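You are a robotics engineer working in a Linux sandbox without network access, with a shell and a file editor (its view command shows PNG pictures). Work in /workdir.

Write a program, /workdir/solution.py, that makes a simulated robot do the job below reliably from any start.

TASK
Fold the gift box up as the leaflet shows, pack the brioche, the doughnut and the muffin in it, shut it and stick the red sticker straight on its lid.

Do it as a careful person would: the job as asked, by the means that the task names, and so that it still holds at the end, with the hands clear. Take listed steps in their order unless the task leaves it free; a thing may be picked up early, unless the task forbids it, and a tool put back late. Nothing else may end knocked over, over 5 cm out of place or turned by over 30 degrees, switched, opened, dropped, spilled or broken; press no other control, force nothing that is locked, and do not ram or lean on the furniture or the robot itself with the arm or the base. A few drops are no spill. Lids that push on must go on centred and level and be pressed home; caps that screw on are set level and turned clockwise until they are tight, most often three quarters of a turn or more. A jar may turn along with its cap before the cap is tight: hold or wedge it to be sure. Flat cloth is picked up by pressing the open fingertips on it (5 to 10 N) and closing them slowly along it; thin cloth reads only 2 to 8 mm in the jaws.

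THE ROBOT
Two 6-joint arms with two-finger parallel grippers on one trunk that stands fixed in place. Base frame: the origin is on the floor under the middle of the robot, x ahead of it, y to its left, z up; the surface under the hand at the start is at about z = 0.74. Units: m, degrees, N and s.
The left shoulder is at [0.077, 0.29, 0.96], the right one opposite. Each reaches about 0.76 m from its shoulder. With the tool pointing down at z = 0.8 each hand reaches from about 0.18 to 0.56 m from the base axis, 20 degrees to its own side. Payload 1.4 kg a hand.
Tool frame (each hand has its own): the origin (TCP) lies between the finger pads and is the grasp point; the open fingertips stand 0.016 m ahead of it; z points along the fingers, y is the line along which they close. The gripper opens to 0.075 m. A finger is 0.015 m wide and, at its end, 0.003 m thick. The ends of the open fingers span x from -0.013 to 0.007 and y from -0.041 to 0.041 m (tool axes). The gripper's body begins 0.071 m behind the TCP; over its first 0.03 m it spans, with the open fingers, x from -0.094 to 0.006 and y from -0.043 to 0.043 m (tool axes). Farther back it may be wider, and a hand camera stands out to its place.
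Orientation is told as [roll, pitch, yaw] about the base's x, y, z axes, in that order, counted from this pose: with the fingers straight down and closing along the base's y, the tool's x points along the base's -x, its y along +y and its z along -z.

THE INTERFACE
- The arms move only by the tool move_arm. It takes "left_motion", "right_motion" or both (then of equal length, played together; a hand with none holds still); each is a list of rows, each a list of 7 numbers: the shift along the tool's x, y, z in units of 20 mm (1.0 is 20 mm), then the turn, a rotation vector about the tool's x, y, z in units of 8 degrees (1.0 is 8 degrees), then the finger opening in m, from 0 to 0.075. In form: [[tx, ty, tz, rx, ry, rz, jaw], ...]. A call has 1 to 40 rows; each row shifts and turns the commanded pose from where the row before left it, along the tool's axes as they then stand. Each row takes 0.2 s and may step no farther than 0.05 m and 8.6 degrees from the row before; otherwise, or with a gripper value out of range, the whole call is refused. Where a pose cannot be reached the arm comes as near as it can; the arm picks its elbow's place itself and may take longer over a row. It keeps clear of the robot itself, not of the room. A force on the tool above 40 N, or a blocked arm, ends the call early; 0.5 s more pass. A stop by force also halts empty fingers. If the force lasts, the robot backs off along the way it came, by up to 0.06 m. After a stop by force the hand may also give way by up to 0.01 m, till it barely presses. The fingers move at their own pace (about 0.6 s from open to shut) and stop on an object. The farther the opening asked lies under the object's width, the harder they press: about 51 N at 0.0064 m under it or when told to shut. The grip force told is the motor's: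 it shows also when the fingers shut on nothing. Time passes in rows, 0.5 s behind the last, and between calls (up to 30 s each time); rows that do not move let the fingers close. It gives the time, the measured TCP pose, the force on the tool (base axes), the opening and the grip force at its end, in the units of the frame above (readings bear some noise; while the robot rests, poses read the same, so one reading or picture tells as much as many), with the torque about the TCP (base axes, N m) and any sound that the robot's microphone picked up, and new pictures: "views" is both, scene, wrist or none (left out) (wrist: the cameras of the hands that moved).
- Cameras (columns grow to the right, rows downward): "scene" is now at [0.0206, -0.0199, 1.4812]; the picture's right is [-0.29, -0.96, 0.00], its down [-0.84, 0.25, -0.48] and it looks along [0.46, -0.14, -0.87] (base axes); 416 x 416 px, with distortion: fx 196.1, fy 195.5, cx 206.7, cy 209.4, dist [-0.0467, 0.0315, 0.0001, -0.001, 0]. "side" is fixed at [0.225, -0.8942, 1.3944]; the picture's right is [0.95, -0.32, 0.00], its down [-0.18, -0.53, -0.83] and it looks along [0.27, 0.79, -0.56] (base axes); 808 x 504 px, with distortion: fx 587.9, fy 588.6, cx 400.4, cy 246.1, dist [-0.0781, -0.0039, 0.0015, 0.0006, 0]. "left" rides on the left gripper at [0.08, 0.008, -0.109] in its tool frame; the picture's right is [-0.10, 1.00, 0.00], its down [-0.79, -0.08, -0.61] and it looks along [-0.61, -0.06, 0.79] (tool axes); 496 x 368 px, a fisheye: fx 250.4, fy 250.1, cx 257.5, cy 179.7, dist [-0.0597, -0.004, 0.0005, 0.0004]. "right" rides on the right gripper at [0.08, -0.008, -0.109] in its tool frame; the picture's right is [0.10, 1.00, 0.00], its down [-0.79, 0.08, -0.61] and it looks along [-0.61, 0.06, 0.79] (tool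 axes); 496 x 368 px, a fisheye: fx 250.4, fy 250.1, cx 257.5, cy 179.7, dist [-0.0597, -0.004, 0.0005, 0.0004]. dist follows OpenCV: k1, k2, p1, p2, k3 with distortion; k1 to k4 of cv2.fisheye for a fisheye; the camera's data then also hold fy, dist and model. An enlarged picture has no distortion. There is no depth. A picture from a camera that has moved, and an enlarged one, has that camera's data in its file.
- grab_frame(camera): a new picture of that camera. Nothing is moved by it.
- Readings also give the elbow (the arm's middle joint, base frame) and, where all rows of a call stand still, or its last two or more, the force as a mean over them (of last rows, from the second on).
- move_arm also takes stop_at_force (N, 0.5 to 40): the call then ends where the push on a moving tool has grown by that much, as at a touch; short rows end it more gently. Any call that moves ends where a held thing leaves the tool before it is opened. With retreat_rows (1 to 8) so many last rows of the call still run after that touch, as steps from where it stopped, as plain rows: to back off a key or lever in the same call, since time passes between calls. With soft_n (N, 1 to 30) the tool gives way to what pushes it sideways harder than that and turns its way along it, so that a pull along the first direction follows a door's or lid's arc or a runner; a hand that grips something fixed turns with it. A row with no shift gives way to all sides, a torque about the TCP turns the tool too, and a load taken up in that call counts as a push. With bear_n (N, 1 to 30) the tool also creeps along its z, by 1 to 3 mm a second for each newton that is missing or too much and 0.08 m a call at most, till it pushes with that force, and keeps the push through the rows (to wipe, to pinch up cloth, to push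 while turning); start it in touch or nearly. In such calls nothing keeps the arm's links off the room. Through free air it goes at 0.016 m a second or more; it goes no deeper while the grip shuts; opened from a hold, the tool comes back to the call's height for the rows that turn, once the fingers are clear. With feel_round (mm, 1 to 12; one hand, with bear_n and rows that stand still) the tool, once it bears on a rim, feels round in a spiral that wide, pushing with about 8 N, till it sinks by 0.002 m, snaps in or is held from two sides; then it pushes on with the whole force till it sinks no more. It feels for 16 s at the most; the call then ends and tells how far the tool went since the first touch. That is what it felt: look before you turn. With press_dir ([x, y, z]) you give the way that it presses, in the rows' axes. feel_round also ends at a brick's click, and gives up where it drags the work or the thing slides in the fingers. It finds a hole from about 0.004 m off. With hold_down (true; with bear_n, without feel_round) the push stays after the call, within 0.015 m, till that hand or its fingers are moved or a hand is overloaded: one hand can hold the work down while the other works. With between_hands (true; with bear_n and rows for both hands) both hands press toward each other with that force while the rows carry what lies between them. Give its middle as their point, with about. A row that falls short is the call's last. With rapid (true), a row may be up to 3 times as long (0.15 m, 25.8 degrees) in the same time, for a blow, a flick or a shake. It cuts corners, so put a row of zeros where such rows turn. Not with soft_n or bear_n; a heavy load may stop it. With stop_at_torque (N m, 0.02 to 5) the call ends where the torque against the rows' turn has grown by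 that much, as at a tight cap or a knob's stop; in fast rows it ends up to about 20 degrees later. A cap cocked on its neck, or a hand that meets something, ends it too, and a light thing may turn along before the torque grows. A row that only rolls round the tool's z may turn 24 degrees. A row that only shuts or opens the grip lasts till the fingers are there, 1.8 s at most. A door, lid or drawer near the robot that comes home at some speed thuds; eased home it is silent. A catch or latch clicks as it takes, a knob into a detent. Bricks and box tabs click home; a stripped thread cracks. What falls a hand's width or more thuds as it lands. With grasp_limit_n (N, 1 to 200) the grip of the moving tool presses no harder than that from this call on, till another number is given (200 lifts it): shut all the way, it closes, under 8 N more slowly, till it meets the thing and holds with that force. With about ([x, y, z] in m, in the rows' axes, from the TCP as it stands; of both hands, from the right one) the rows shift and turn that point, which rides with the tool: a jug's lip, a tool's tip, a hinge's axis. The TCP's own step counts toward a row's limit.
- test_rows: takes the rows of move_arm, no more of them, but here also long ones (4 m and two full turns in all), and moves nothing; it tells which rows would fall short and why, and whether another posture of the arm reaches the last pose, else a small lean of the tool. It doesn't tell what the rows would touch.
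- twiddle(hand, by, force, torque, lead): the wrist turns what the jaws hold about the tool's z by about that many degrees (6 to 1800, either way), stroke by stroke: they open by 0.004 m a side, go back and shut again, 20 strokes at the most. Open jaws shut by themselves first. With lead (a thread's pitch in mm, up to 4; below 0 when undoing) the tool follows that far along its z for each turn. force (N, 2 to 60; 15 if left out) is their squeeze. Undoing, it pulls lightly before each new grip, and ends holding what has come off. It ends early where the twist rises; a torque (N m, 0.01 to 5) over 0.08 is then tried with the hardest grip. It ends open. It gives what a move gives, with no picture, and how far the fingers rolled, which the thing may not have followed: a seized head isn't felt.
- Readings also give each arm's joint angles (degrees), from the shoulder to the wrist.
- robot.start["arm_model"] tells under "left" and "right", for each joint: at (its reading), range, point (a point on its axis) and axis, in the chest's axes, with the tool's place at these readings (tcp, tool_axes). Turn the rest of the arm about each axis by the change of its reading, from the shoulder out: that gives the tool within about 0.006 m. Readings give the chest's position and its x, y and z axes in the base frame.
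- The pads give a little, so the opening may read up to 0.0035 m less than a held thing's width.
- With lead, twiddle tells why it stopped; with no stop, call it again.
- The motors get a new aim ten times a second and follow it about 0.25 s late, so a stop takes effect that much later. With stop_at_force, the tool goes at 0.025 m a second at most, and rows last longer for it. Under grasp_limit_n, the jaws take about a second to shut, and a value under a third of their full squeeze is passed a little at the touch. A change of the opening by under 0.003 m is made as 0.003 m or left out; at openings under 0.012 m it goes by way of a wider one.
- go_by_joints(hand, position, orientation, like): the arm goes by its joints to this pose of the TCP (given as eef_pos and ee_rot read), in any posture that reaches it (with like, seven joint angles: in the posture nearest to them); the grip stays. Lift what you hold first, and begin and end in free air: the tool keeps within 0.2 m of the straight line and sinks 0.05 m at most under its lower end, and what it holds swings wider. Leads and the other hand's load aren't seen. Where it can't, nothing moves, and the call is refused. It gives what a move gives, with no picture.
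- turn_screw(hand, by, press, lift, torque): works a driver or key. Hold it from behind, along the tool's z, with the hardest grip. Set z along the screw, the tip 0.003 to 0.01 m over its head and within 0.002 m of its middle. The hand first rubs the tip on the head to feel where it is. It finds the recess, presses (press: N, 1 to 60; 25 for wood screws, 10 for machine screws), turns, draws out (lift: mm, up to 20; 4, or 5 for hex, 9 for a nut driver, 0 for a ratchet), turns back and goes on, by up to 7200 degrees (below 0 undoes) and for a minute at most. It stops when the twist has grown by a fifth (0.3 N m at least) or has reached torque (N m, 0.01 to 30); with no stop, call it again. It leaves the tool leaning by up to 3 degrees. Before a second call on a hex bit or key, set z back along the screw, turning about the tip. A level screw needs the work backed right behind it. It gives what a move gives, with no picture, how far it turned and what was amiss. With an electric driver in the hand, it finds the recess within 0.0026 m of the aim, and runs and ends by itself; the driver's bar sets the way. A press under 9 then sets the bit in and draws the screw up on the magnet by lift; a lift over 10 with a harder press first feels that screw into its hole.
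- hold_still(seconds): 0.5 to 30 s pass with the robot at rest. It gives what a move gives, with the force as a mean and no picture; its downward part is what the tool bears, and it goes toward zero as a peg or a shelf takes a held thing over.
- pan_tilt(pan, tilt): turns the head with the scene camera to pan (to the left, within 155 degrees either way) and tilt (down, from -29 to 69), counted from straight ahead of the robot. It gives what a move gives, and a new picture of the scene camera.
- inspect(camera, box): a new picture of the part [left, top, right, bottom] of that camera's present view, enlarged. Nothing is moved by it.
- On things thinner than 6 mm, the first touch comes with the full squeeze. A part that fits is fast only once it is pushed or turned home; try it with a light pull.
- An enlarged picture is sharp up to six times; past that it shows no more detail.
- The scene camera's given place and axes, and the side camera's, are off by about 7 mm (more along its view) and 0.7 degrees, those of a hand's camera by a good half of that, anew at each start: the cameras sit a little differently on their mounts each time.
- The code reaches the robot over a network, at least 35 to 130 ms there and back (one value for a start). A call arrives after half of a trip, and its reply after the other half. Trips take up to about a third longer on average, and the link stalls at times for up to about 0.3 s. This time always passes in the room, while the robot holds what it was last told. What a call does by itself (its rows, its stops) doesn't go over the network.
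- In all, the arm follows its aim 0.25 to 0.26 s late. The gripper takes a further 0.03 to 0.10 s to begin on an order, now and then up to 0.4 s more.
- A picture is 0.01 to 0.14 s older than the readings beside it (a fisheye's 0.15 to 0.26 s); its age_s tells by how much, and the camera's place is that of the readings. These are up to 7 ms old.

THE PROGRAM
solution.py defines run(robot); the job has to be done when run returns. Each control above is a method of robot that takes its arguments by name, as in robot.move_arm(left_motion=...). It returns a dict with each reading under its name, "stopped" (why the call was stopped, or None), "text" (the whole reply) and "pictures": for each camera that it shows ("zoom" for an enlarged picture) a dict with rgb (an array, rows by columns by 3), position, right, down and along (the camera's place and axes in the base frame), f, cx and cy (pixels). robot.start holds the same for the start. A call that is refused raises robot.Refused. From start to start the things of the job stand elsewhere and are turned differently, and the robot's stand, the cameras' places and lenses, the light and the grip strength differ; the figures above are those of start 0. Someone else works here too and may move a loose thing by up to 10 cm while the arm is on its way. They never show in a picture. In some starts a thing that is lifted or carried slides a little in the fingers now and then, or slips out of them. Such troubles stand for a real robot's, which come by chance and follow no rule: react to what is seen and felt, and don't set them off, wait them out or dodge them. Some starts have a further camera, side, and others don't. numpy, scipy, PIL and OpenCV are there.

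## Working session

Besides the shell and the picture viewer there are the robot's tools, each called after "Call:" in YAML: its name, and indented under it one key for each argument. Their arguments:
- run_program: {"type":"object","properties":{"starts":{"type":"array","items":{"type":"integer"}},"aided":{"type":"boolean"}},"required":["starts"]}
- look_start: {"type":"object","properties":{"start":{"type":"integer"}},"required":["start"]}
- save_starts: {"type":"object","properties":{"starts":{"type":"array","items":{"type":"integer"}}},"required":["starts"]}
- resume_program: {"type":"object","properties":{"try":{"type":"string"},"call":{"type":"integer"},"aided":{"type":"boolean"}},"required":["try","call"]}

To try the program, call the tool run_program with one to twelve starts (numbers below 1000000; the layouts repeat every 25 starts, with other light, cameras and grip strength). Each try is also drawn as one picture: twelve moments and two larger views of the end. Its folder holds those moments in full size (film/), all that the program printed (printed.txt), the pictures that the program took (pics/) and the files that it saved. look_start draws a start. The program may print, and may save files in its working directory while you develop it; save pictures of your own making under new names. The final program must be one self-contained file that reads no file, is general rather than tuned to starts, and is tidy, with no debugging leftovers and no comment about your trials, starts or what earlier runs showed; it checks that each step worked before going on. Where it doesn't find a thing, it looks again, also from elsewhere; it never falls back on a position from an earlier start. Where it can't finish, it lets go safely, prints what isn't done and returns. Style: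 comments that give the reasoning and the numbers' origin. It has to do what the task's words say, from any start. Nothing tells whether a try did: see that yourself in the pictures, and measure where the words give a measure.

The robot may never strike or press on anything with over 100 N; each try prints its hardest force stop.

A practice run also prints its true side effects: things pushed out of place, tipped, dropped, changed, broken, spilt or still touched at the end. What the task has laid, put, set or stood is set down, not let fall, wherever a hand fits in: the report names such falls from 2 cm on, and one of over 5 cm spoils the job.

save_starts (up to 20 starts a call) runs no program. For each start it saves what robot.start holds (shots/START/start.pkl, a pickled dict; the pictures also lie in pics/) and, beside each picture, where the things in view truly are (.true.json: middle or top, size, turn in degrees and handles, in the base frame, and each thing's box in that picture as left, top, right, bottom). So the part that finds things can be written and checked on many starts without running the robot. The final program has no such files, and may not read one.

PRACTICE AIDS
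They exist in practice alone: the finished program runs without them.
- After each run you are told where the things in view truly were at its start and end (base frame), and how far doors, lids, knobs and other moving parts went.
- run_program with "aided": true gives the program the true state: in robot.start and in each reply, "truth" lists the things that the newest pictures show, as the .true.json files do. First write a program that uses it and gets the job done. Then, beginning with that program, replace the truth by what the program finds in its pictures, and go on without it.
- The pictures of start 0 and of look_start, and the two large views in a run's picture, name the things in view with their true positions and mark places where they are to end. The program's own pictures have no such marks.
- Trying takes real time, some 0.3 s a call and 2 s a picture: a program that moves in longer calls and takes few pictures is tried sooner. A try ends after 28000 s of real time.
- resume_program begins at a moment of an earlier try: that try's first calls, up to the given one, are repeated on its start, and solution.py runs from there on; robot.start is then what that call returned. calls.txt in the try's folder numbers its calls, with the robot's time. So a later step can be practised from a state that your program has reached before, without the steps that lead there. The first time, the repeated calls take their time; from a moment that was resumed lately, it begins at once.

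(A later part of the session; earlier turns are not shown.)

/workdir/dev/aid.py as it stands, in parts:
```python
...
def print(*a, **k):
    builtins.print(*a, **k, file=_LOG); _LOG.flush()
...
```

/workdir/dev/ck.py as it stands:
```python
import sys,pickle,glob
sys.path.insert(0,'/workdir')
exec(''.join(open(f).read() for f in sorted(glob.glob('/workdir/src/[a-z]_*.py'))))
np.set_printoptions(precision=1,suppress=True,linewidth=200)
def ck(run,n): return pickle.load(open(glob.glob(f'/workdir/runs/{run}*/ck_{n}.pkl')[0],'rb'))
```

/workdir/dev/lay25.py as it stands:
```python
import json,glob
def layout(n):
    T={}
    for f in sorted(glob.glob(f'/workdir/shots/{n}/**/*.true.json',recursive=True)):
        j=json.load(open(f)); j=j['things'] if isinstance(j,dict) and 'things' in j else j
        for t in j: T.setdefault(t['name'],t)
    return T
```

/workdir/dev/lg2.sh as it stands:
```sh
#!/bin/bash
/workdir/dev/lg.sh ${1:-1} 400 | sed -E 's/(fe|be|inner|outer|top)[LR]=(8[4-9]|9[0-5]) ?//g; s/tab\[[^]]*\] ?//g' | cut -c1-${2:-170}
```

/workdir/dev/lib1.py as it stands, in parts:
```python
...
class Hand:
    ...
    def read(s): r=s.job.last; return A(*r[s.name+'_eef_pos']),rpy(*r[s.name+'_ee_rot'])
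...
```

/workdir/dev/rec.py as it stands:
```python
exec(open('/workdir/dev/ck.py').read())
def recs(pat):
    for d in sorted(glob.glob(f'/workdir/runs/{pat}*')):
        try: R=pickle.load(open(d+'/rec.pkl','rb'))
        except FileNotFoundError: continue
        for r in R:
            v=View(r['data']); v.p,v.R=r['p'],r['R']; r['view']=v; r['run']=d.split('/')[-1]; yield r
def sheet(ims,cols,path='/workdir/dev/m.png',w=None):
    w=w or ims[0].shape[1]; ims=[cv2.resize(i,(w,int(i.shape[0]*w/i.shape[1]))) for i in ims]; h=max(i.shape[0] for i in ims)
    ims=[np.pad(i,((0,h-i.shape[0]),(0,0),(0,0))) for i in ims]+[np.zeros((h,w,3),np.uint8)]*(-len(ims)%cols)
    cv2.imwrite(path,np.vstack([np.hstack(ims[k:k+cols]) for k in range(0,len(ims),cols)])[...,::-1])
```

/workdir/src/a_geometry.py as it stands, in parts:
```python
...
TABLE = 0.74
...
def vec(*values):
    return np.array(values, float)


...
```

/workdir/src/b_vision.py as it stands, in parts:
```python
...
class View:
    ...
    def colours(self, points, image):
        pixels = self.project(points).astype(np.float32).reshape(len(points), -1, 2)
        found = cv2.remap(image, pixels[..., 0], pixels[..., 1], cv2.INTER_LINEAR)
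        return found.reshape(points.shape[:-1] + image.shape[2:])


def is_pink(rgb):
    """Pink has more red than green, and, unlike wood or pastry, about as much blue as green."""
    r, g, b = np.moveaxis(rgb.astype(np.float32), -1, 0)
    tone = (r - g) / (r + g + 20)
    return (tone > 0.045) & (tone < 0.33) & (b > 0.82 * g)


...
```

View /workdir/dev/m.png

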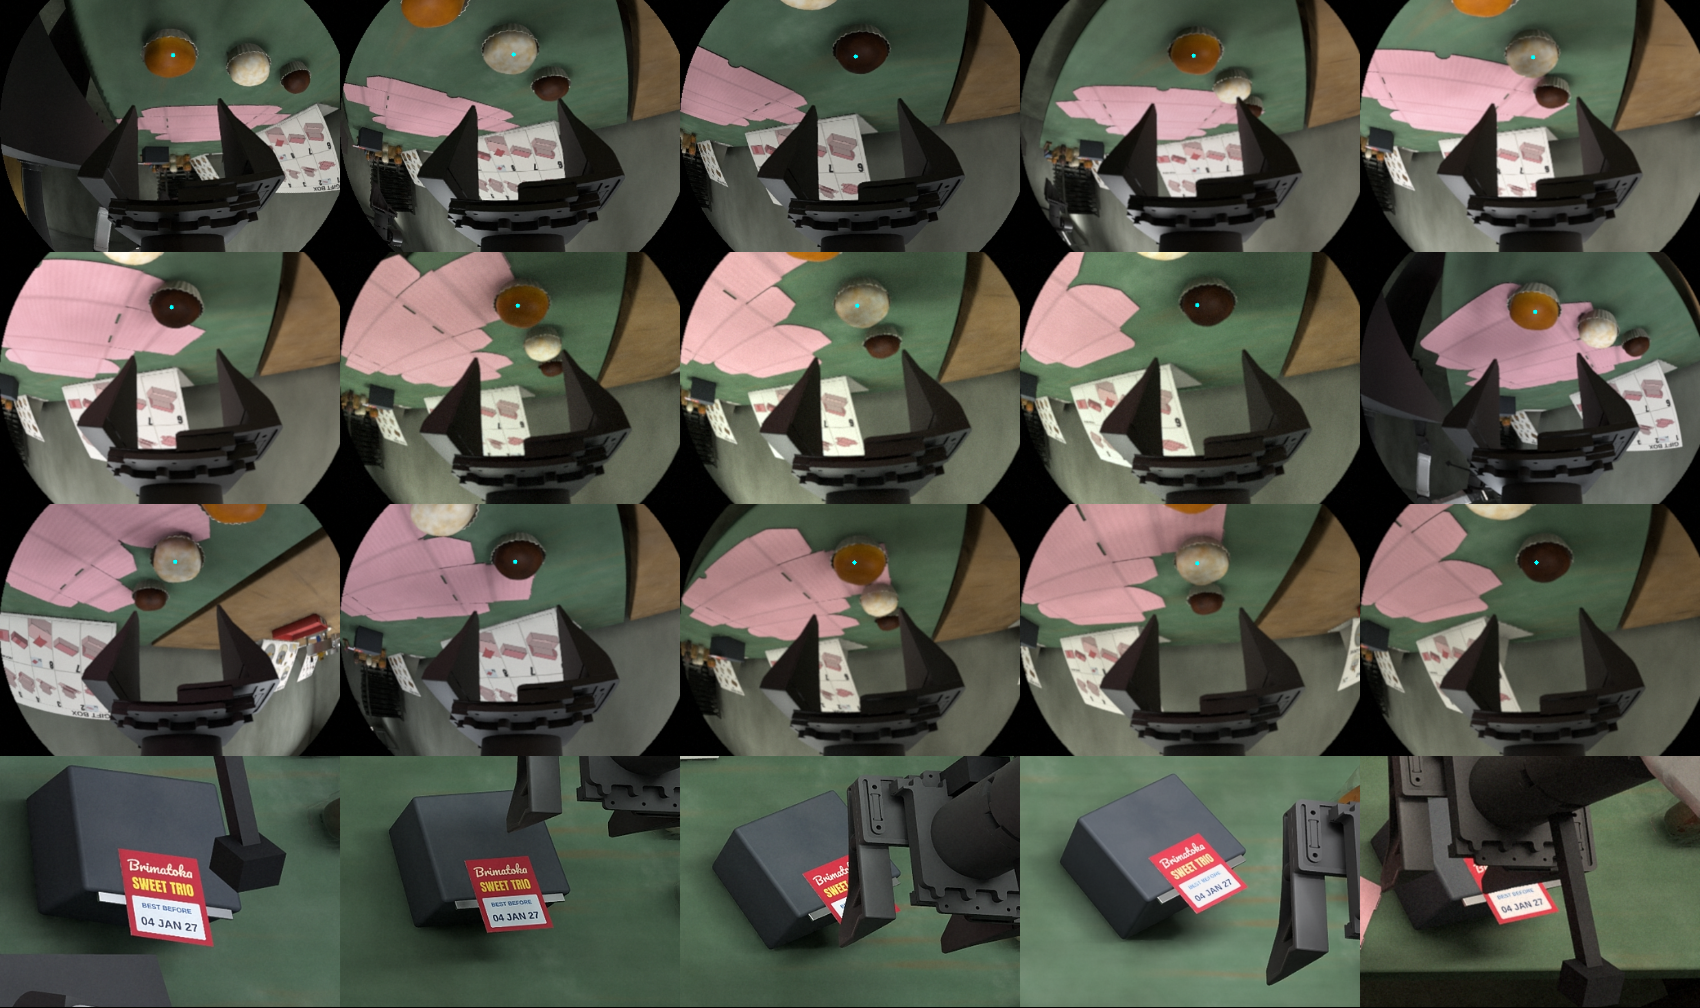

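```bash
cd /workdir; python3 - <<'E'
exec(open('/workdir/dev/rec.py').read())
R=list(recs('060'))
g=np.mgrid[-.012:.0121:.003,-.012:.0121:.003].transpose(1,2,0); g=np.dstack([g,g[...,:1]*0])
for r in R:
    if r['kind'] in ('pastries','doughnut'):
        out=[]
        for n in ('brioche','doughnut','muffin'):
            if r['kind']=='doughnut': v=[x for x in R if x['run']==r['run'] and x['kind']==n][0]['view']
            else: v=r['view']
            out.append(np.median(v.colours(vec(*r['things'][n]['centre'])+.01*W+g,v.rgb).reshape(-1,3),0).astype(int))
        P=vec(*r['things']['doughnut']['centre'][:2],TABLE)
        v=r['view']; out.append(np.median(v.colours(P+.065*V+g,v.rgb).reshape(-1,3),0).astype(int)); out.append(np.median(v.colours(P+.15*V+g,v.rgb).reshape(-1,3),0).astype(int))
        pk=v.rgb[is_pink(v.rgb)]; out.append(np.median(pk,0).astype(int))
        print(r['run'][-3:],r['kind'][:4],*out)
exec(open('/workdir/dev/lay25.py').read())
for n in range(25):
    T=layout(n); s=T['red sticker']['centre']
    print(n,s[:2],[(k[:5],t['centre'][:2]) for k,t in T.items() if not k.startswith('gift') and k not in ('brioche','doughnut','muffin','red sticker','label feeder','sugared bun packet')], T['brioche']['centre'][:2])
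E
```

```text
101 past [144  85  30] [197 186 165] [70 45 34] [73 93 77] [125 103  77] [201 153 166]
101 doug [127  74  20] [143 137 119] [33 20 13] [55 71 56] [0 0 0] [183 141 148]
103 past [135  82  26] [171 154 124] [66 43 31] [71 91 71] [104  88  60] [178 138 142]
103 doug [131  78  20] [189 183 156] [35 22 14] [63 83 63] [0 0 0] [188 148 153]
105 past [161  98  33] [228 218 184] [77 51 36] [ 84 107  84] [124 104  74] [191 147 151]
105 doug [156  91  23] [161 151 124] [46 30 18] [65 83 61] [0 0 0] [201 153 153]
109 past [148  81  19] [234 220 192] [68 37 24] [ 96 118  93] [75 75 76] [234 182 192]
109 doug [106  60  20] [132 124 103] [44 27 19] [66 82 64] [124 100  70] [227 174 182]
115 past [170  94  24] [240 211 167] [83 50 34] [82 96 71] [134 101  65] [228 163 160]
122 past [174  97  22] [252 231 184] [85 52 32] [ 92 108  76] [142 110  69] [234 170 161]
122 doug [76 44 11] [143 137 107] [44 28 18] [54 71 52] [114  96  64] [232 181 179]
123 past [121  76  23] [196 192 172] [52 34 24] [ 76 101  84] [41 35 22] [186 150 164]
123 doug [135  78  22] [140 134 119] [45 28 20] [65 82 66] [121 101  75] [160 123 133]
124 past [166  98  25] [236 222 185] [78 50 35] [ 87 110  86] [131 106  72] [223 170 175]
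124 doug [87 50 12] [150 139 111] [40 24 14] [58 73 54] [107  87  58] [188 142 144]
0 [0.411, -0.456] [] [0.395, 0.195]
1 [0.218, -0.483] [('cocoa', [0.305, -0.74])] [0.245, 0.195]
2 [0.235, -0.383] [('cocoa', [0.305, -0.69]), ('golde', [0.485, -0.69])] [0.245, 0.245]
3 [0.285, -0.377] [('cocoa', [0.305, -0.64])] [0.245, 0.295]
4 [0.267, -0.427] [('cocoa', [0.355, -0.74])] [0.295, 0.195]
5 [0.399, -0.402] [('cocoa', [0.305, -0.64])] [0.245, 0.295]
6 [0.502, -0.349] [('cocoa', [0.405, -0.74])] [0.345, 0.195]
7 [0.429, -0.406] [] [0.245, 0.195]
8 [0.474, -0.385] [('cocoa', [0.355, -0.69]), ('green', [0.26, -0.745])] [0.295, 0.245]
9 [0.467, -0.347] [('cocoa', [0.405, -0.59]), ('green', [0.31, -0.645])] [0.345, 0.345]
10 [0.527, -0.259] [('cocoa', [0.405, -0.64]), ('green', [0.31, -0.695])] [0.345, 0.295]
11 [0.468, -0.466] [('cocoa', [0.455, -0.74])] [0.395, 0.195]
12 [0.374, -0.492] [] [0.245, 0.145]
13 [0.328, -0.447] [('cocoa', [0.405, -0.69])] [0.345, 0.245]
14 [0.524, -0.257] [('cocoa', [0.405, -0.59]), ('green', [0.31, -0.645])] [0.345, 0.345]
15 [0.352, -0.507] [] [0.395, 0.145]
16 [0.307, -0.347] [('cocoa', [0.405, -0.59]), ('green', [0.31, -0.645])] [0.345, 0.345]
17 [0.496, -0.321] [] [0.345, 0.245]
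18 [0.473, -0.453] [('cocoa', [0.355, -0.74])] [0.295, 0.195]
19 [0.302, -0.383] [] [0.295, 0.195]
20 [0.269, -0.365] [] [0.295, 0.195]
21 [0.529, -0.349] [('cocoa', [0.455, -0.64]), ('green', [0.36, -0.695])] [0.395, 0.295]
22 [0.497, -0.392] [('cocoa', [0.455, -0.69])] [0.395, 0.245]
23 [0.348, -0.281] [('cocoa', [0.355, -0.64])] [0.293, 0.292]
24 [0.569, -0.365] [] [0.445, 0.195]
```

```bash
cd /workdir; for r in 027 028; do cut -c1-135 runs/${r}*/log.txt | head -75; done
```

```text
station 1 [350. -80. 740.] 7.499999999999999 5.305591473672423
spots [array([164.7, 129.8,  17.4]), array([  -1.5, -202.7,   17.5])] 17.51781186801603
#20 27 slid err[ 8. -7.  0.] w=0.0 F[-2.  1.  4.] box[-4. -1.  1.] 6 t0 
#20 27 slid err[-2.  1.  1.] w=0.0 F[5. 0. 7.] box[-4. -1.  1.] 6 t0 
station 1 [350. -80. 740.] 7.499999999999999 4.565240690551864
spots [array([ -0.6, 204.9,  17.4]), array([  -1.5, -203.2,   17.5])] 17.88061915791588
#32 41 slid err[-1.  3.  2.] w=0.0 F[-4.  1.  6.] box[-0. -1.  1.] 2 t0 
#32 41 slid err[2. 1. 2.] w=0.0 F[ 3. -1.  9.] box[-0. -1.  1.] 2 t0 
station 1 [350. -81. 740.] 9.0 1.5376290386721208
#42 60 shut err[-0.  4. -3.] w=67.6 F[-2.  0. 25.] box[0. 0. 1.] 0 t0 
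#43 63 rolled err[ 6.  1. -6.] w=39.6 F[ 1.  1. 19.] box[-2. -1.  1.] 0 t0 front=3
#44 65 rest  box[-1.  0.  1.] 0 t0 front=3
#52 76 shut err[ 0.  3. -2.] w=67.4 F[-0.  1. 24.] box[-1. -1.  1.] 0 t0 front=3
#53 78 rolled err[-2.  1. -2.] w=63.6 F[-1.  1. 23.] box[-1. -1.  1.] 0 t0 front=30
#54 80 rest  box[0. 0. 1.] 0 t0 front=9
#62 91 shut err[-3.  3. -2.] w=64.0 F[ 0.  0. 24.] box[-1. -1.  1.] 0 t0 front=9
#63 93 rolled err[-3.  2. -3.] w=57.6 F[-0.  2. 23.] box[ 1. -1.  1.] 0 t0 front=38
#65 98 rest  box[ 2. -0.  1.] 0 t0 front=16
#73 109 shut err[-4.  4. -6.] w=67.0 F[-1.  2. 21.] box[-1.  0.  1.] 0 t0 front=16
#74 111 rolled err[-7.  2. -8.] w=52.8 F[-3.  2. 19.] box[ 4. -1.  1.] 0 t0 front=42
#76 116 rest  box[ 4. -1.  1.] 0 t0 front=19
#84 127 shut err[-3.  4. -6.] w=67.0 F[-0.  1. 22.] box[-1. -1.  1.] 0 t0 front=19
#85 129 rolled err[-7.  3. -7.] w=55.2 F[-3.  2. 21.] box[ 2. -0.  1.] 0 t0 front=47
#87 134 rest  box[ 4. -1.  1.] 0 t0 front=21
#96 146 shut err[-4.  4. -6.] w=67.4 F[-0.  1. 23.] box[-1.  0.  1.] 0 t0 front=21
#97 149 rolled err[-7.  2. -8.] w=52.0 F[ 0. -2. 20.] box[ 4. -1.  1.] 0 t0 front=47
#99 154 rest  box[ 4. -2.  1.] 0 t0 front=23
#107 165 shut err[-4.  4. -7.] w=68.0 F[-1.  1. 22.] box[0. 0. 1.] 0 t0 front=23
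#108 167 rolled err[ -9.   6. -10.] w=55.6 F[-3.  2. 20.] box[ 1. -0.  1.] 0 t0 front=54
#110 172 rest  box[ 6. -2.  1.] -1 t0 front=25
   look left share 0.62 d [4.2 1.2 7.7] [ 0.4  0.4 -0.2] sd [0.4 1.1 0.7] front=3
#118 184 shut err[-0.  4.  1.] w=67.2 F[-0.  1. 24.] box[-1.  0.  1.] 0 t0 front=29
#119 188 rolled err[ 11.   4. -10.] w=16.4 F[ 1. -1. 21.] box[-1. -1.  1.] 1 t0 front=108
#121 192 rest  box[ 5. -7.  1.] 0 t0 front=62
CHECKPOINT 123 ladder
#129 205 pressed err[ 0. -3.  3.] w=0.0 F[-1. -2. 16.] box[0. 1. 1.] 0 t0 front=62
#133 212 open err[ 1. -1.  0.] w=62.6 F[ 0. -0.  1.] box[0. 1. 1.] 0 t0 front=62
#135 214 grasped err[ 1. -1. -1.] w=1.6 F[0. 0. 0.] box[0. 1. 1.] 0 t0 front=66
#140 224 first err[-1.  2.  1.] w=1.4 F[-1.  3. -0.] box[40.  3. 53.] -2 t70 front=36 back=69
#143 227 open err[ 0.  0. -1.] w=75.0 F[ 1. -1. -1.] box[13.  4. 30.] -1 t34 front=49 back=34
#146 229 deep err[ 0.  1. -1.] w=75.0 F[-0. -0. -0.] box[13.  4. 30.] -1 t34 front=49 back=34
#148 235 shut err[ 0. -1.  1.] w=1.8 F[0. 1. 1.] box[25.  6. 41.] -3 t50 front=8 back=50
#149 236 70 err[ 3. -0.  4.] w=1.8 F[-1. -1.  0.] box[37.  5. 48.] -3 t65 front=6 back=65
carried to [330. -80. 740.] 29.999999999999996
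#153 246 carried err[ 6. -8.  9.] w=1.8 F[-0.  2.  2.] box[57. -2. 57.] -2 t83 front=5 back=82
#154 248 147 err[ 15. -10.   9.] w=1.6 F[ 1. -2.  8.] box[100.  -2.  36.] -3 t145 back=142 lid=4 outerL=-4
#156 256 held err[ 3. -2.  8.] w=1.6 F[ 3. -1.  8.] box[85.  7. 35.] -4 t148 back=142 lid=6 outerL=-4
#158 258 90 err[-5. -5.  8.] w=1.6 F[-0.  1.  3.] box[36.  2. 53.] -3 t95 back=95
#159 259 open err[-2.  3. -0.] w=60.2 F[-1.  0.  0.] box[25.  3. 53.] -3 t82 front=16 back=82
#162 262 shallow err[-2.  1. -2.] w=1.2 F[ 1.  0. -0.] box[48.  5. 54.] -1 t85 front=19 back=84
carried to [360. -95. 740.] 29.999999999999996
#167 271 down err[-2.  1. -2.] w=1.2 F[0. 1. 1.] box[-5.  3.  1.] -1 t0 front=89 back=69
#169 271 end  box[-5.  3.  1.] -1 t0 front=89 back=69
CHECKPOINT 169 back
#128 204 pressed err[-0. -3.  3.] w=0.0 F[-1. -2. 14.] box[0. 1. 1.] 0 t0 front=62
#134 212 open err[ 0.  0. -1.] w=61.6 F[-1. -1.  0.] box[0. 1. 1.] 0 t0 front=62
#136 215 grasped err[ 1.  1. -2.] w=1.4 F[-0.  0. -0.] box[0. 1. 1.] 1 t0 front=66
#141 224 first err[-3.  3. -0.] w=1.4 F[-1.  2.  1.] box[39.  4. 53.] -2 t69 front=37 back=68
#144 227 open err[-0.  1. -1.] w=75.0 F[ 1.  0. -1.] box[12.  4. 29.] -1 t33 front=49 back=33
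#146 229 deep err[ 0.  1. -1.] w=75.0 F[-0.  1.  0.] box[12.  4. 29.] -1 t33 front=49 back=33
#148 235 shut err[ 1.  3. -0.] w=2.0 F[-2.  3.  5.] box[25.  7. 40.] -3 t49 front=8 back=49
#149 236 70 err[2. 2. 4.] w=1.8 F[-0.  0. -0.] box[37.  6. 48.] -3 t64 front=6 back=64
carried to [ 380. -170.  740.] 45.00000000000001
#153 246 carried err[ 6. -6.  9.] w=1.8 F[1. 1. 5.] box[62. -3. 56.] -2 t82 front=6 back=81
#154 250 147 err[ 16. -14.  12.] w=1.6 F[ 4. -1. 14.] box[107.  -7.  36.] -2 t158 front=-3 back=144 lid=14 beL=-3 outerL=-3
#156 257 held err[ 3. -6. 12.] w=1.6 F[ 3. -3. 13.] box[91.  3. 35.] -4 t159 front=-3 back=145 lid=14 beL=-5
#158 260 90 err[ -7. -11.  10.] w=1.4 F[-1. -0.  1.] box[37. -6. 53.] -3 t93 back=93
#159 261 open err[-1.  1.  1.] w=60.0 F[ 0. -0.  0.] box[30. -6. 53.] -3 t85 front=15 back=85
#162 264 shallow err[-1.  1.  1.] w=1.2 F[-0.  0. -0.] box[47. -6. 55.] -2 t89 front=15 back=88
carried to [ 360. -170.  740.] 29.999999999999996
#163 268 carried err[-0.  3.  0.] w=1.2 F[-0.  0.  1.] box[52. -4. 55.] -1 t84 front=19 back=84
#164 270 78 err[-2.  1. -3.] w=1.2 F[-0. -0.  2.] box[42. -6. 51.] -2 t70 front=20 back=71
#165 271 68 err[-0.  2. -2.] w=1.2 F[ 1. -1.  1.] box[34. -5. 49.] -1 t63 front=26 back=70
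#166 272 55 err[-0.  3.  0.] w=1.2 F[0. 0. 2.] box[23. -4. 44.] 0 t54 front=36 back=70
#167 273 40 err[-1.  3.  0.] w=1.2 F[0. 1. 0.] box[13. -4. 35.] 0 t39 front=51 back=70
#168 275 20 err[-1.  3.  0.] w=1.2 F[-1.  0.  1.] box[ 4. -3. 19.] 0 t19 front=71 back=70
#169 276 0 err[-1.  1.  3.] w=1.2 F[0. 0. 2.] box[ 0. -6.  3.] 0 t1 front=88 back=70
#170 277 down err[-1.  1.  2.] w=1.2 F[-0.  0.  2.] box[ 0. -6.  2.] 0 t1 front=89 back=70
#172 277 end  box[ 0. -6.  2.] 0 t1 front=89 back=70
   look right share 0.08 d [-7.2  8.9 -9.2] [0.8 0.8 0.5] sd [0.8 1.3 1.9] front=-27 back=-72 lid=-3
^^^^^^^^^^^^^^^^^^^^^^^^^^^^^^^^^^^^^^^^^^^^^^^^^^^^^^^^
  File "solution.py", line 716, in press
    self.approach(hand, goal, back=0.025)
    ~~~~~~~~~~~~~^^^^^^^^^^^^^^^^^^^^^^^^
  File "solution.py", line 713, in approach
    self.look(hand, *hinges)
    ~~~~~~~~~^^^^^^^^^^^^^^^
  File "solution.py", line 969, in look
    raise Trouble(f"the {hand.name} camera does not find the box")
<run_path>.Trouble: the right camera does not find the box

#174 280 X  box[ 0. -6.  2.] 0 t1 front=89 back=70
```

```bash
cd /workdir; for r in 040 043 046 055; do echo == $r; sed -E 's/(fe|be|inner|outer|top)[LR]=(8[4-9]|9[0-5]) ?//g; s/tab\[[^]]*\] ?//g' runs/${r}*/log.txt | cut -c1-150 | head -62; done
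```

```text
== 040
#247 393 open err[ 2. -1.  4.] w=30.4 F[ 0.  1. -0.] box[ 2. 13.  1.] 1 t0 front=88 back=87 
#248 394 rest err[-8. -7. -5.] w=30.4 F[-0. -0. -1.] box[ 1. 11.  2.] 1 t1 front=89 back=87 
#252 402 free  box[-3.  4.  1.] 0 t0 front=89 back=87 
#258 410 holding err[-1.  1. -1.] w=1.2 F[-1. -0.  0.] box[-1. -0.  3.] 0 t2 front=89 back=87 
station 16.21667473591711
carried to [ 310. -110.  740.] -15.000000000000002
#272 431 back_ear_left err[ 0. -1.  0.] w=0.0 F[-1.  1. -0.] box[0. 0. 3.] 0 t2 front=89 back=88 beL=155 
#274 433 rest err[ 1.  0. -0.] w=0.0 F[ 2. -0. -2.] box[0. 0. 3.] 0 t2 front=89 back=88 
#284 447 front_ear_left err[-0. -1. -1.] w=0.0 F[ 0.  0. -1.] box[0. 0. 3.] 0 t2 front=89 back=88 feL=155 
#286 450 rest err[-0.  0. -1.] w=0.0 F[ 0. -1.  1.] box[-1. -0.  3.] 0 t2 front=89 back=88 
CHECKPOINT 286 ears
#293 459 rolled err[ 1.  1. -1.] w=1.2 F[ 0. -0. -1.] box[ 0. -1. 18.] 1 t8 front=89 back=88 
#295 462 under err[-0.  0.  1.] w=0.0 F[ 1.  1. -0.] box[-3. -8.  2.] 1 t2 front=89 back=88 innerL=7 outerL=13 topL=7 
#296 465 up err[ 1. -0.  1.] w=48.4 F[ 1. -0.  1.] box[-3. -7.  3.] 1 t2 front=89 back=88 innerL=4 outerL=81 topL=5 
#297 467 in err[-1. -3.  3.] w=48.4 F[-1.  2.  1.] box[-3. -7.  3.] 1 t2 front=89 back=88 innerL=12 topL=35 
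#301 474 over err[ 2. -4.  1.] w=39.6 F[ 1. -1.  2.] box[-3. -7.  2.] 1 t1 front=89 back=88 innerL=19 topL=104 
#302 475 low err[1. 2. 2.] w=23.8 F[ 1. -1.  1.] box[-3. -7.  2.] 1 t1 front=89 back=88 innerL=58 topL=104 
#303 477 squeezed err[0. 0. 1.] w=13.8 F[-2.  1.  5.] box[-3. -7.  2.] 1 t1 front=89 back=88 innerL=72 
#304 478 pushed err[ 0. -5.  1.] w=12.8 F[-2. -3. 11.] box[-3. -7.  1.] 1 t0 front=87 back=88 innerL=76 
   !! ["left hand out of reach, approached as far as the arm can: row 1 (row 1: the arm would meet the robot's body; short by 0.005 m and 1.0 degrees)
 ~~~~~~~~~~~~~~^^^^^^
  File "solution.py", line 1019, in roll_side
    hand.move(at(113.5, z, 0, 0, (0, 0, -force)), step=0.01)
    ~~~~~~~~~^^^^^^^^^^^^^^^^^^^^^^^^^^^^^^^^^^^^^^^^^^^^^^^
  File "solution.py", line 557, in move
    self.job.move({self: goals}, **manner)
    ~~~~~~~~~~~~~^^^^^^^^^^^^^^^^^^^^^^^^^
  File "solution.py", line 1100, in move
    raise Trouble(f"an arm stopped: {why}")
<run_path>.Trouble: an arm stopped: out of reach

#305 479 X  box[-3. -7.  1.] 1 t0 front=87 back=88 innerL=76 
== 043
#266 420 taken -15 f=1.0 err[-0.  0. -1.] w=32.8 F[-0.  1.  0.] box[-1. -0.  3.] 0 t2 front=89 back=87 
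muffin [-2.2 -7.9 -2.6] 0.4
#273 426 put f=0.8 err[ 3. -2.  8.] w=32.8 F[-0. -1.  1.] box[-1. -0.  3.] 0 t2 front=89 back=87 
muffin [-2.4 -8.1 -2. ]
#284 439 taken -15 f=1.5 err[-1.  1. -0.] w=33.6 F[-0. -1.  0.] box[-1.  1.  3.] 0 t2 front=89 back=87 
doughnut [-0.6 -5.8 -4. ] 0.3
#288 443 put f=0.7 err[2. 1. 1.] w=33.6 F[-1. -1.  0.] box[-1.  1.  3.] 0 t2 front=89 back=87 
doughnut [-0.6 -6.9 -3.2]
#300 458 taken -75 f=0.9 err[-0.  0. -0.] w=32.2 F[-1.  0.  0.] box[-1.  1.  3.] 0 t2 front=89 back=87 
brioche [-1.4 -1.7 -4.6] 1.0
#305 463 put f=0.3 err[ 0. -1.  2.] w=32.2 F[0. 0. 0.] box[-1.  1.  3.] 0 t2 front=89 back=87 
brioche [ 0.  -1.  -4.6]
station 14.146725762625396
carried to [390. -20. 740.] 0.0
#322 494 back_ear_left err[ 1. -0.  1.] w=0.8 F[-0.  1. -0.] box[0. 0. 3.] 0 t2 front=89 back=88 beL=160 
#324 496 rest err[ 1.  2. -2.] w=0.8 F[ 1. -1. -1.] box[0. 0. 3.] 0 t2 front=89 back=88 
#334 510 front_ear_left err[-1. -1. -0.] w=0.8 F[-0. -1.  0.] box[0. 0. 3.] 0 t2 front=89 back=88 feL=155 
#336 513 rest err[-0. -0.  0.] w=0.8 F[0. 0. 2.] box[0. 0. 3.] 0 t2 front=89 back=88 
CHECKPOINT 336 ears
#341 519 rolled err[ 0.  1. -1.] w=1.2 F[-0.  1.  1.] box[ 0.  0. 14.] 1 t6 front=89 back=88 
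#343 523 under err[-1.  1. -2.] w=0.8 F[ 0.  1. -0.] box[-3. -5.  2.] 1 t1 front=89 back=88 innerL=8 outerL=13 topL=9 
#344 526 up err[-2.  1. -0.] w=48.2 F[ 1.  0. -0.] box[-3. -5.  2.] 1 t1 front=89 back=88 innerL=4 outerL=82 topL=5 
#345 527 in err[-3. -1.  2.] w=48.2 F[-1.  2.  1.] box[-3. -5.  2.] 1 t1 front=89 back=88 innerL=12 topL=34 
#349 533 over err[ 1. -3. -0.] w=38.2 F[-1. -1.  2.] box[-3. -5.  2.] 1 t1 front=88 back=88 innerL=18 topL=104 
#350 535 low err[4. 2. 1.] w=26.8 F[-2. -1.  2.] box[-3. -5.  2.] 1 t1 front=88 back=88 innerL=58 topL=103 
   !! ['stopped in row 1 (right hand): the force on the tool passed its limit at 40 N (the readings are from after the stop); the commanded pose is no
#353 539 squeezed err[4. 3. 1.] w=5.8 F[1. 1. 1.] box[-3. -5.  1.] 0 t0 front=88 back=88 innerL=107 topL=74 
#355 541 up err[ 0. -3. -4.] w=12.0 F[ 1. -1. -1.] box[-3. -5.  2.] 0 t1 front=89 back=88 topL=78 
#357 543 pushed err[-1. -2. -3.] w=6.2 F[ 1. -0.  8.] box[-3. -6.  2.] 0 t1 front=89 back=88 innerL=105 topL=75 
#358 545 pushed err[-2. -3. -1.] w=6.2 F[ 0.  0. 13.] box[-3. -5.  1.] 0 t0 front=88 back=88 innerL=99 topL=81 
   !! ['heard: click, click']
#359 546 pushed err[-2. -3.  2.] w=6.4 F[-2.  2. 19.] box[-3. -5.  1.] 0 t0 front=88 back=88 
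#361 548 open err[ 1. -3.  3.] w=30.2 F[-0.  0.  0.] box[-3. -5.  2.] 0 t1 front=88 back=88 
#362 550 rest err[-2. -1. -5.] w=30.2 F[ 0. -0. -0.] box[-3. -5.  2.] 0 t1 front=88 back=88 
#362 550 sides  box[-3. -5.  2.] 0 t1 front=88 back=88 
9.02673485638406
carried to [ 360. -110.  740.] -22.5
#377 575 taken -75 f=1.3 err[-1. -1. -1.] w=33.4 F[0. 0. 0.] box[0. 0. 1.] 0 t0 front=89 back=89 
brioche [-1.7 -1.2 -3.7] 1.0
#386 587 put f=0.9 err[ 1. -1.  4.] w=33.2 F[ 1. -1. -0.] box[0. 0. 1.] 0 t0 front=89 back=89 
brioche [-0.4 -1.7 -2.2]
#388 589 packed err[-1.  3. -5.] w=58.2 F[ 0. -0. -0.] box[-1. -3.  1.] 1 t0 front=89 back=89 
brioche [ -3.5 -66.1  19. ]
#393 600 taken -15 f=0.9 err[ 0.  0. -2.] w=33.2 F[ 0. -1.  1.] box[-1. -3.  1.] 1 t0 front=89 back=89 
doughnut [-0.  -1.4 -2.2] 1.5
#402 610 put f=0.8 err[ 2. -1.  4.] w=33.2 F[ 0. -0.  0.] box[-1. -3.  1.] 1 t0 front=89 back=89 
doughnut [ 1.5 -3.6 -7.7]
#404 612 packed err[-3.  4. -6.] w=58.0 F[ 1. -1. -1.] box[-1. -3.  1.] 1 t0 front=89 back=89 
doughnut [-1.1 -2.6 20. ]
#411 624 taken -15 f=0.8 err[ 0.  1. -1.] w=33.6 F[-1. -0.  0.] box[-1. -3.  1.] 1 t0 front=89 back=89 
muffin [-2.5 -5.  -2.4] 0.7
#419 633 put f=0.8 err[ 2. -1.  2.] w=33.6 F[0. 1. 1.] box[-1. -3.  1.] 1 t0 front=89 back=89 
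muffin [-1.6 -5.5 -4.4]
#421 636 packed err[ 1.  2. -8.] w=57.6 F[ 0. -0. -1.] box[-1. -3.  1.] 1 t0 front=89 back=89 
muffin [-2.4 54.  20. ]
#423 640 packed  box[0. 0. 1.] 0 t0 front=89 back=89 
#429 647 pinched err[0. 1. 0.] w=1.2 F[-0. -1.  0.] box[0. 0. 1.] 0 t0 front=89 back=90 
#432 656 bent err[-0.  0.  1.] w=1.2 F[0. 0. 1.] box[31. -1.  4.] 2 t3 front=89 back=91 lid=12 tuck=64 
#435 660 rest err[-2. -1. -3.] w=30.0 F[ 1.  0. -1.] box[10. -1.  1.] 1 t0 front=89 back=91 tuck=35 
#443 668 90 err[3. 0. 5.] w=50.0 F[1. 1. 2.] box[0. 0. 1.] 0 t0 front=89 back=91 lid=12 tuck=46 
#444 670 140 err[-8. -1. 16.] w=30.6 F[-2. -0.  6.] box[0. 0. 1.] 0 t0 front=89 back=91 lid=15 tuck=109 
#446 680 squeezed err[0. 0. 9.] w=3.6 F[-1.  0.  5.] box[-4.  1.  1.] 0 t0 front=89 back=91 lid=6 tuck=172 
== 046
#427 646 holding err[-0. -1. -0.] w=1.2 F[-0. -0. -1.] box[-1. -0.  3.] 0 t3 front=89 back=89 
#434 660 squeezed err[ 4.  2. -1.] w=4.8 F[ 1.  2. -0.] box[-2.  0.  4.] 0 t3 front=90 back=89 wingL=172 
#435 662 rest err[-2. -2. -5.] w=45.8 F[ 2.  0. -1.] box[-2.  0.  3.] 0 t2 front=89 back=90 wingL=95 
#446 682 holding err[ 2. -1.  1.] w=1.2 F[ 1. -1.  1.] box[3. 1. 2.] 0 t2 front=89 back=90 wingL=95 
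#455 699 squeezed err[ 4. -0.  2.] w=5.4 F[ 1. -1. -1.] box[1. 0. 3.] -1 t2 front=90 back=90 wingL=95 wingR=172 
#456 701 rest err[-1.  2. -1.] w=45.4 F[ 1.  1. -0.] box[1. 0. 2.] -1 t1 front=89 back=91 wingL=95 wingR=96 
#462 714 wings  box[0. 0. 1.] 0 t0 front=89 back=90 wingL=95 wingR=96 
#468 721 pinched err[-0.  1. -1.] w=1.2 F[ 0. -0. -1.] box[1. 0. 1.] 0 t0 front=89 back=90 wingL=95 wingR=96 
#473 732 bent err[-1.  1. -3.] w=1.2 F[-2.  1. 12.] box[-1. -0.  3.] 1 t2 front=89 back=90 lid=5 tuck=82 wingL=95 wingR=96 
#476 736 rest err[-1.  1. -3.] w=30.0 F[-1. -1. -0.] box[-2.  0.  1.] 1 t0 front=89 back=90 tuck=45 wingL=95 wingR=96 
#478 740 tuck  box[0. 0. 1.] 0 t0 front=89 back=90 tuck=45 wingL=95 wingR=96 
seen 0.7983091743282094 45.55823824395814
#483 748 95 err[-2. -1.  2.] w=46.4 F[-1. -0.  4.] box[0. 0. 1.] 0 t0 front=89 back=90 lid=6 tuck=84 wingL=95 wingR=96 
#484 750 114 err[-5. -0.  1.] w=31.2 F[0. 2. 4.] box[0. 0. 1.] 0 t0 front=89 back=90 lid=8 tuck=106 wingL=95 wingR=96 
#485 751 30 err[-4. -0. -1.] w=34.4 F[0. 2. 4.] box[0. 0. 1.] 0 t0 front=89 back=91 lid=34 tuck=107 wingL=95 wingR=96 
#486 753 50 err[-5.  0. -3.] w=34.6 F[-1.  1.  2.] box[0. 0. 1.] 0 t0 front=89 back=91 lid=55 tuck=106 wingL=95 wingR=96 
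#487 755 68 err[-4. -2. -1.] w=40.4 F[-1. -0.  1.] box[ 9. -1.  1.] 2 t0 front=89 back=91 lid=72 tuck=85 wingL=95 wingR=96 
#489 763 90 err[ 0. -0.  2.] w=52.0 F[-1. -0.  3.] box[ 4. -1.  1.] 0 t0 front=90 back=91 lid=87 tuck=55 wingL=95 wingR=96 
#490 765 rest err[-1. -1. -2.] w=52.0 F[0. 1. 0.] box[ 2. -2.  1.] -1 t0 front=90 back=91 lid=53 tuck=55 wingL=95 wingR=96 
#493 769 end  box[0. 0. 1.] 0 t0 front=90 back=91 lid=53 tuck=55 wingL=95 wingR=96 
== 055
   look left share 0.88 d [-0.1  6.   1.1] [ 0.2 -1.1  0.5] sd [0.5 0.5 0.4] outerL=4
#497 768 backstop err[-0.  1.  1.] w=0.0 F[-1.  0. -0.] box[0. 0. 1.] 0 t0 front=89 back=90 tuck=45 wingL=95 wingR=96 
seen 0.7697252452789285 44.83645251411972
#507 780 48 err[-1. -2. -1.] w=50.2 F[0. 1. 0.] box[ 0. -1.  1.] 0 t0 front=89 back=91 lid=48 tuck=59 wingL=95 wingR=96 
#508 781 50 76 err[-1. -1.  2.] w=44.4 F[-1.  1.  1.] box[ 2. -0.  1.] 0 t0 front=89 back=91 lid=50 tuck=72 wingL=95 wingR=96 
#509 782 51 92 err[-2. -2.  0.] w=38.8 F[-2. -1.  2.] box[ 3. -1.  1.] 0 t0 front=89 back=91 lid=53 tuck=86 wingL=95 wingR=96 
#510 783 52 103 err[ 0. -1.  1.] w=35.8 F[-1. -1.  2.] box[4. 0. 1.] -1 t0 front=89 back=91 lid=54 tuck=97 wingL=95 wingR=96 
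#511 784 53 108 err[ 0. -1. -2.] w=35.8 F[-3. -0.  1.] box[4. 0. 1.] -1 t0 front=89 back=91 lid=56 tuck=104 wingL=95 wingR=96 
seen 56.7786568984211 102.41423531671005
#513 785 57 108 err[-1.  1. -2.] w=35.8 F[-3.  0.  2.] box[4. 0. 1.] -1 t0 front=89 back=91 lid=60 tuck=114 wingL=95 wingR=96 
#514 786 61 108 err[1. 1. 1.] w=35.8 F[-3. -0.  3.] box[4. 0. 1.] -1 t0 front=89 back=91 lid=61 tuck=115 wingL=95 wingR=96 
#515 787 65 108 err[1. 0. 3.] w=35.8 F[-3.  1.  2.] box[4. 0. 1.] -1 t0 front=89 back=91 lid=64 tuck=116 wingL=95 wingR=96 
#516 788 70 106 err[2. 1. 2.] w=36.0 F[-3. -0.  3.] box[4. 0. 1.] -1 t0 front=89 back=91 lid=68 tuck=117 wingL=95 wingR=96 
#517 790 70 err[9. 0. 1.] w=60.4 F[-1. -1.  2.] box[4. 0. 1.] -1 t0 front=89 back=91 lid=66 tuck=104 wingL=95 wingR=96 
#519 798 90 err[ 6. -1. -2.] w=60.4 F[ 0. -1.  5.] box[ 4. -1.  1.] 0 t0 front=89 back=91 lid=91 tuck=88 wingL=95 wingR=96 
#521 801 rest err[ 7.  1. -2.] w=60.2 F[-0. -1. -0.] box[ 3. -3.  1.] 0 t0 front=89 back=91 lid=91 tuck=88 wingL=95 wingR=96 
#526 829 end  box[0. 0. 1.] 0 t0 front=89 back=91 lid=91 tuck=88 wingL=95 wingR=96 
```

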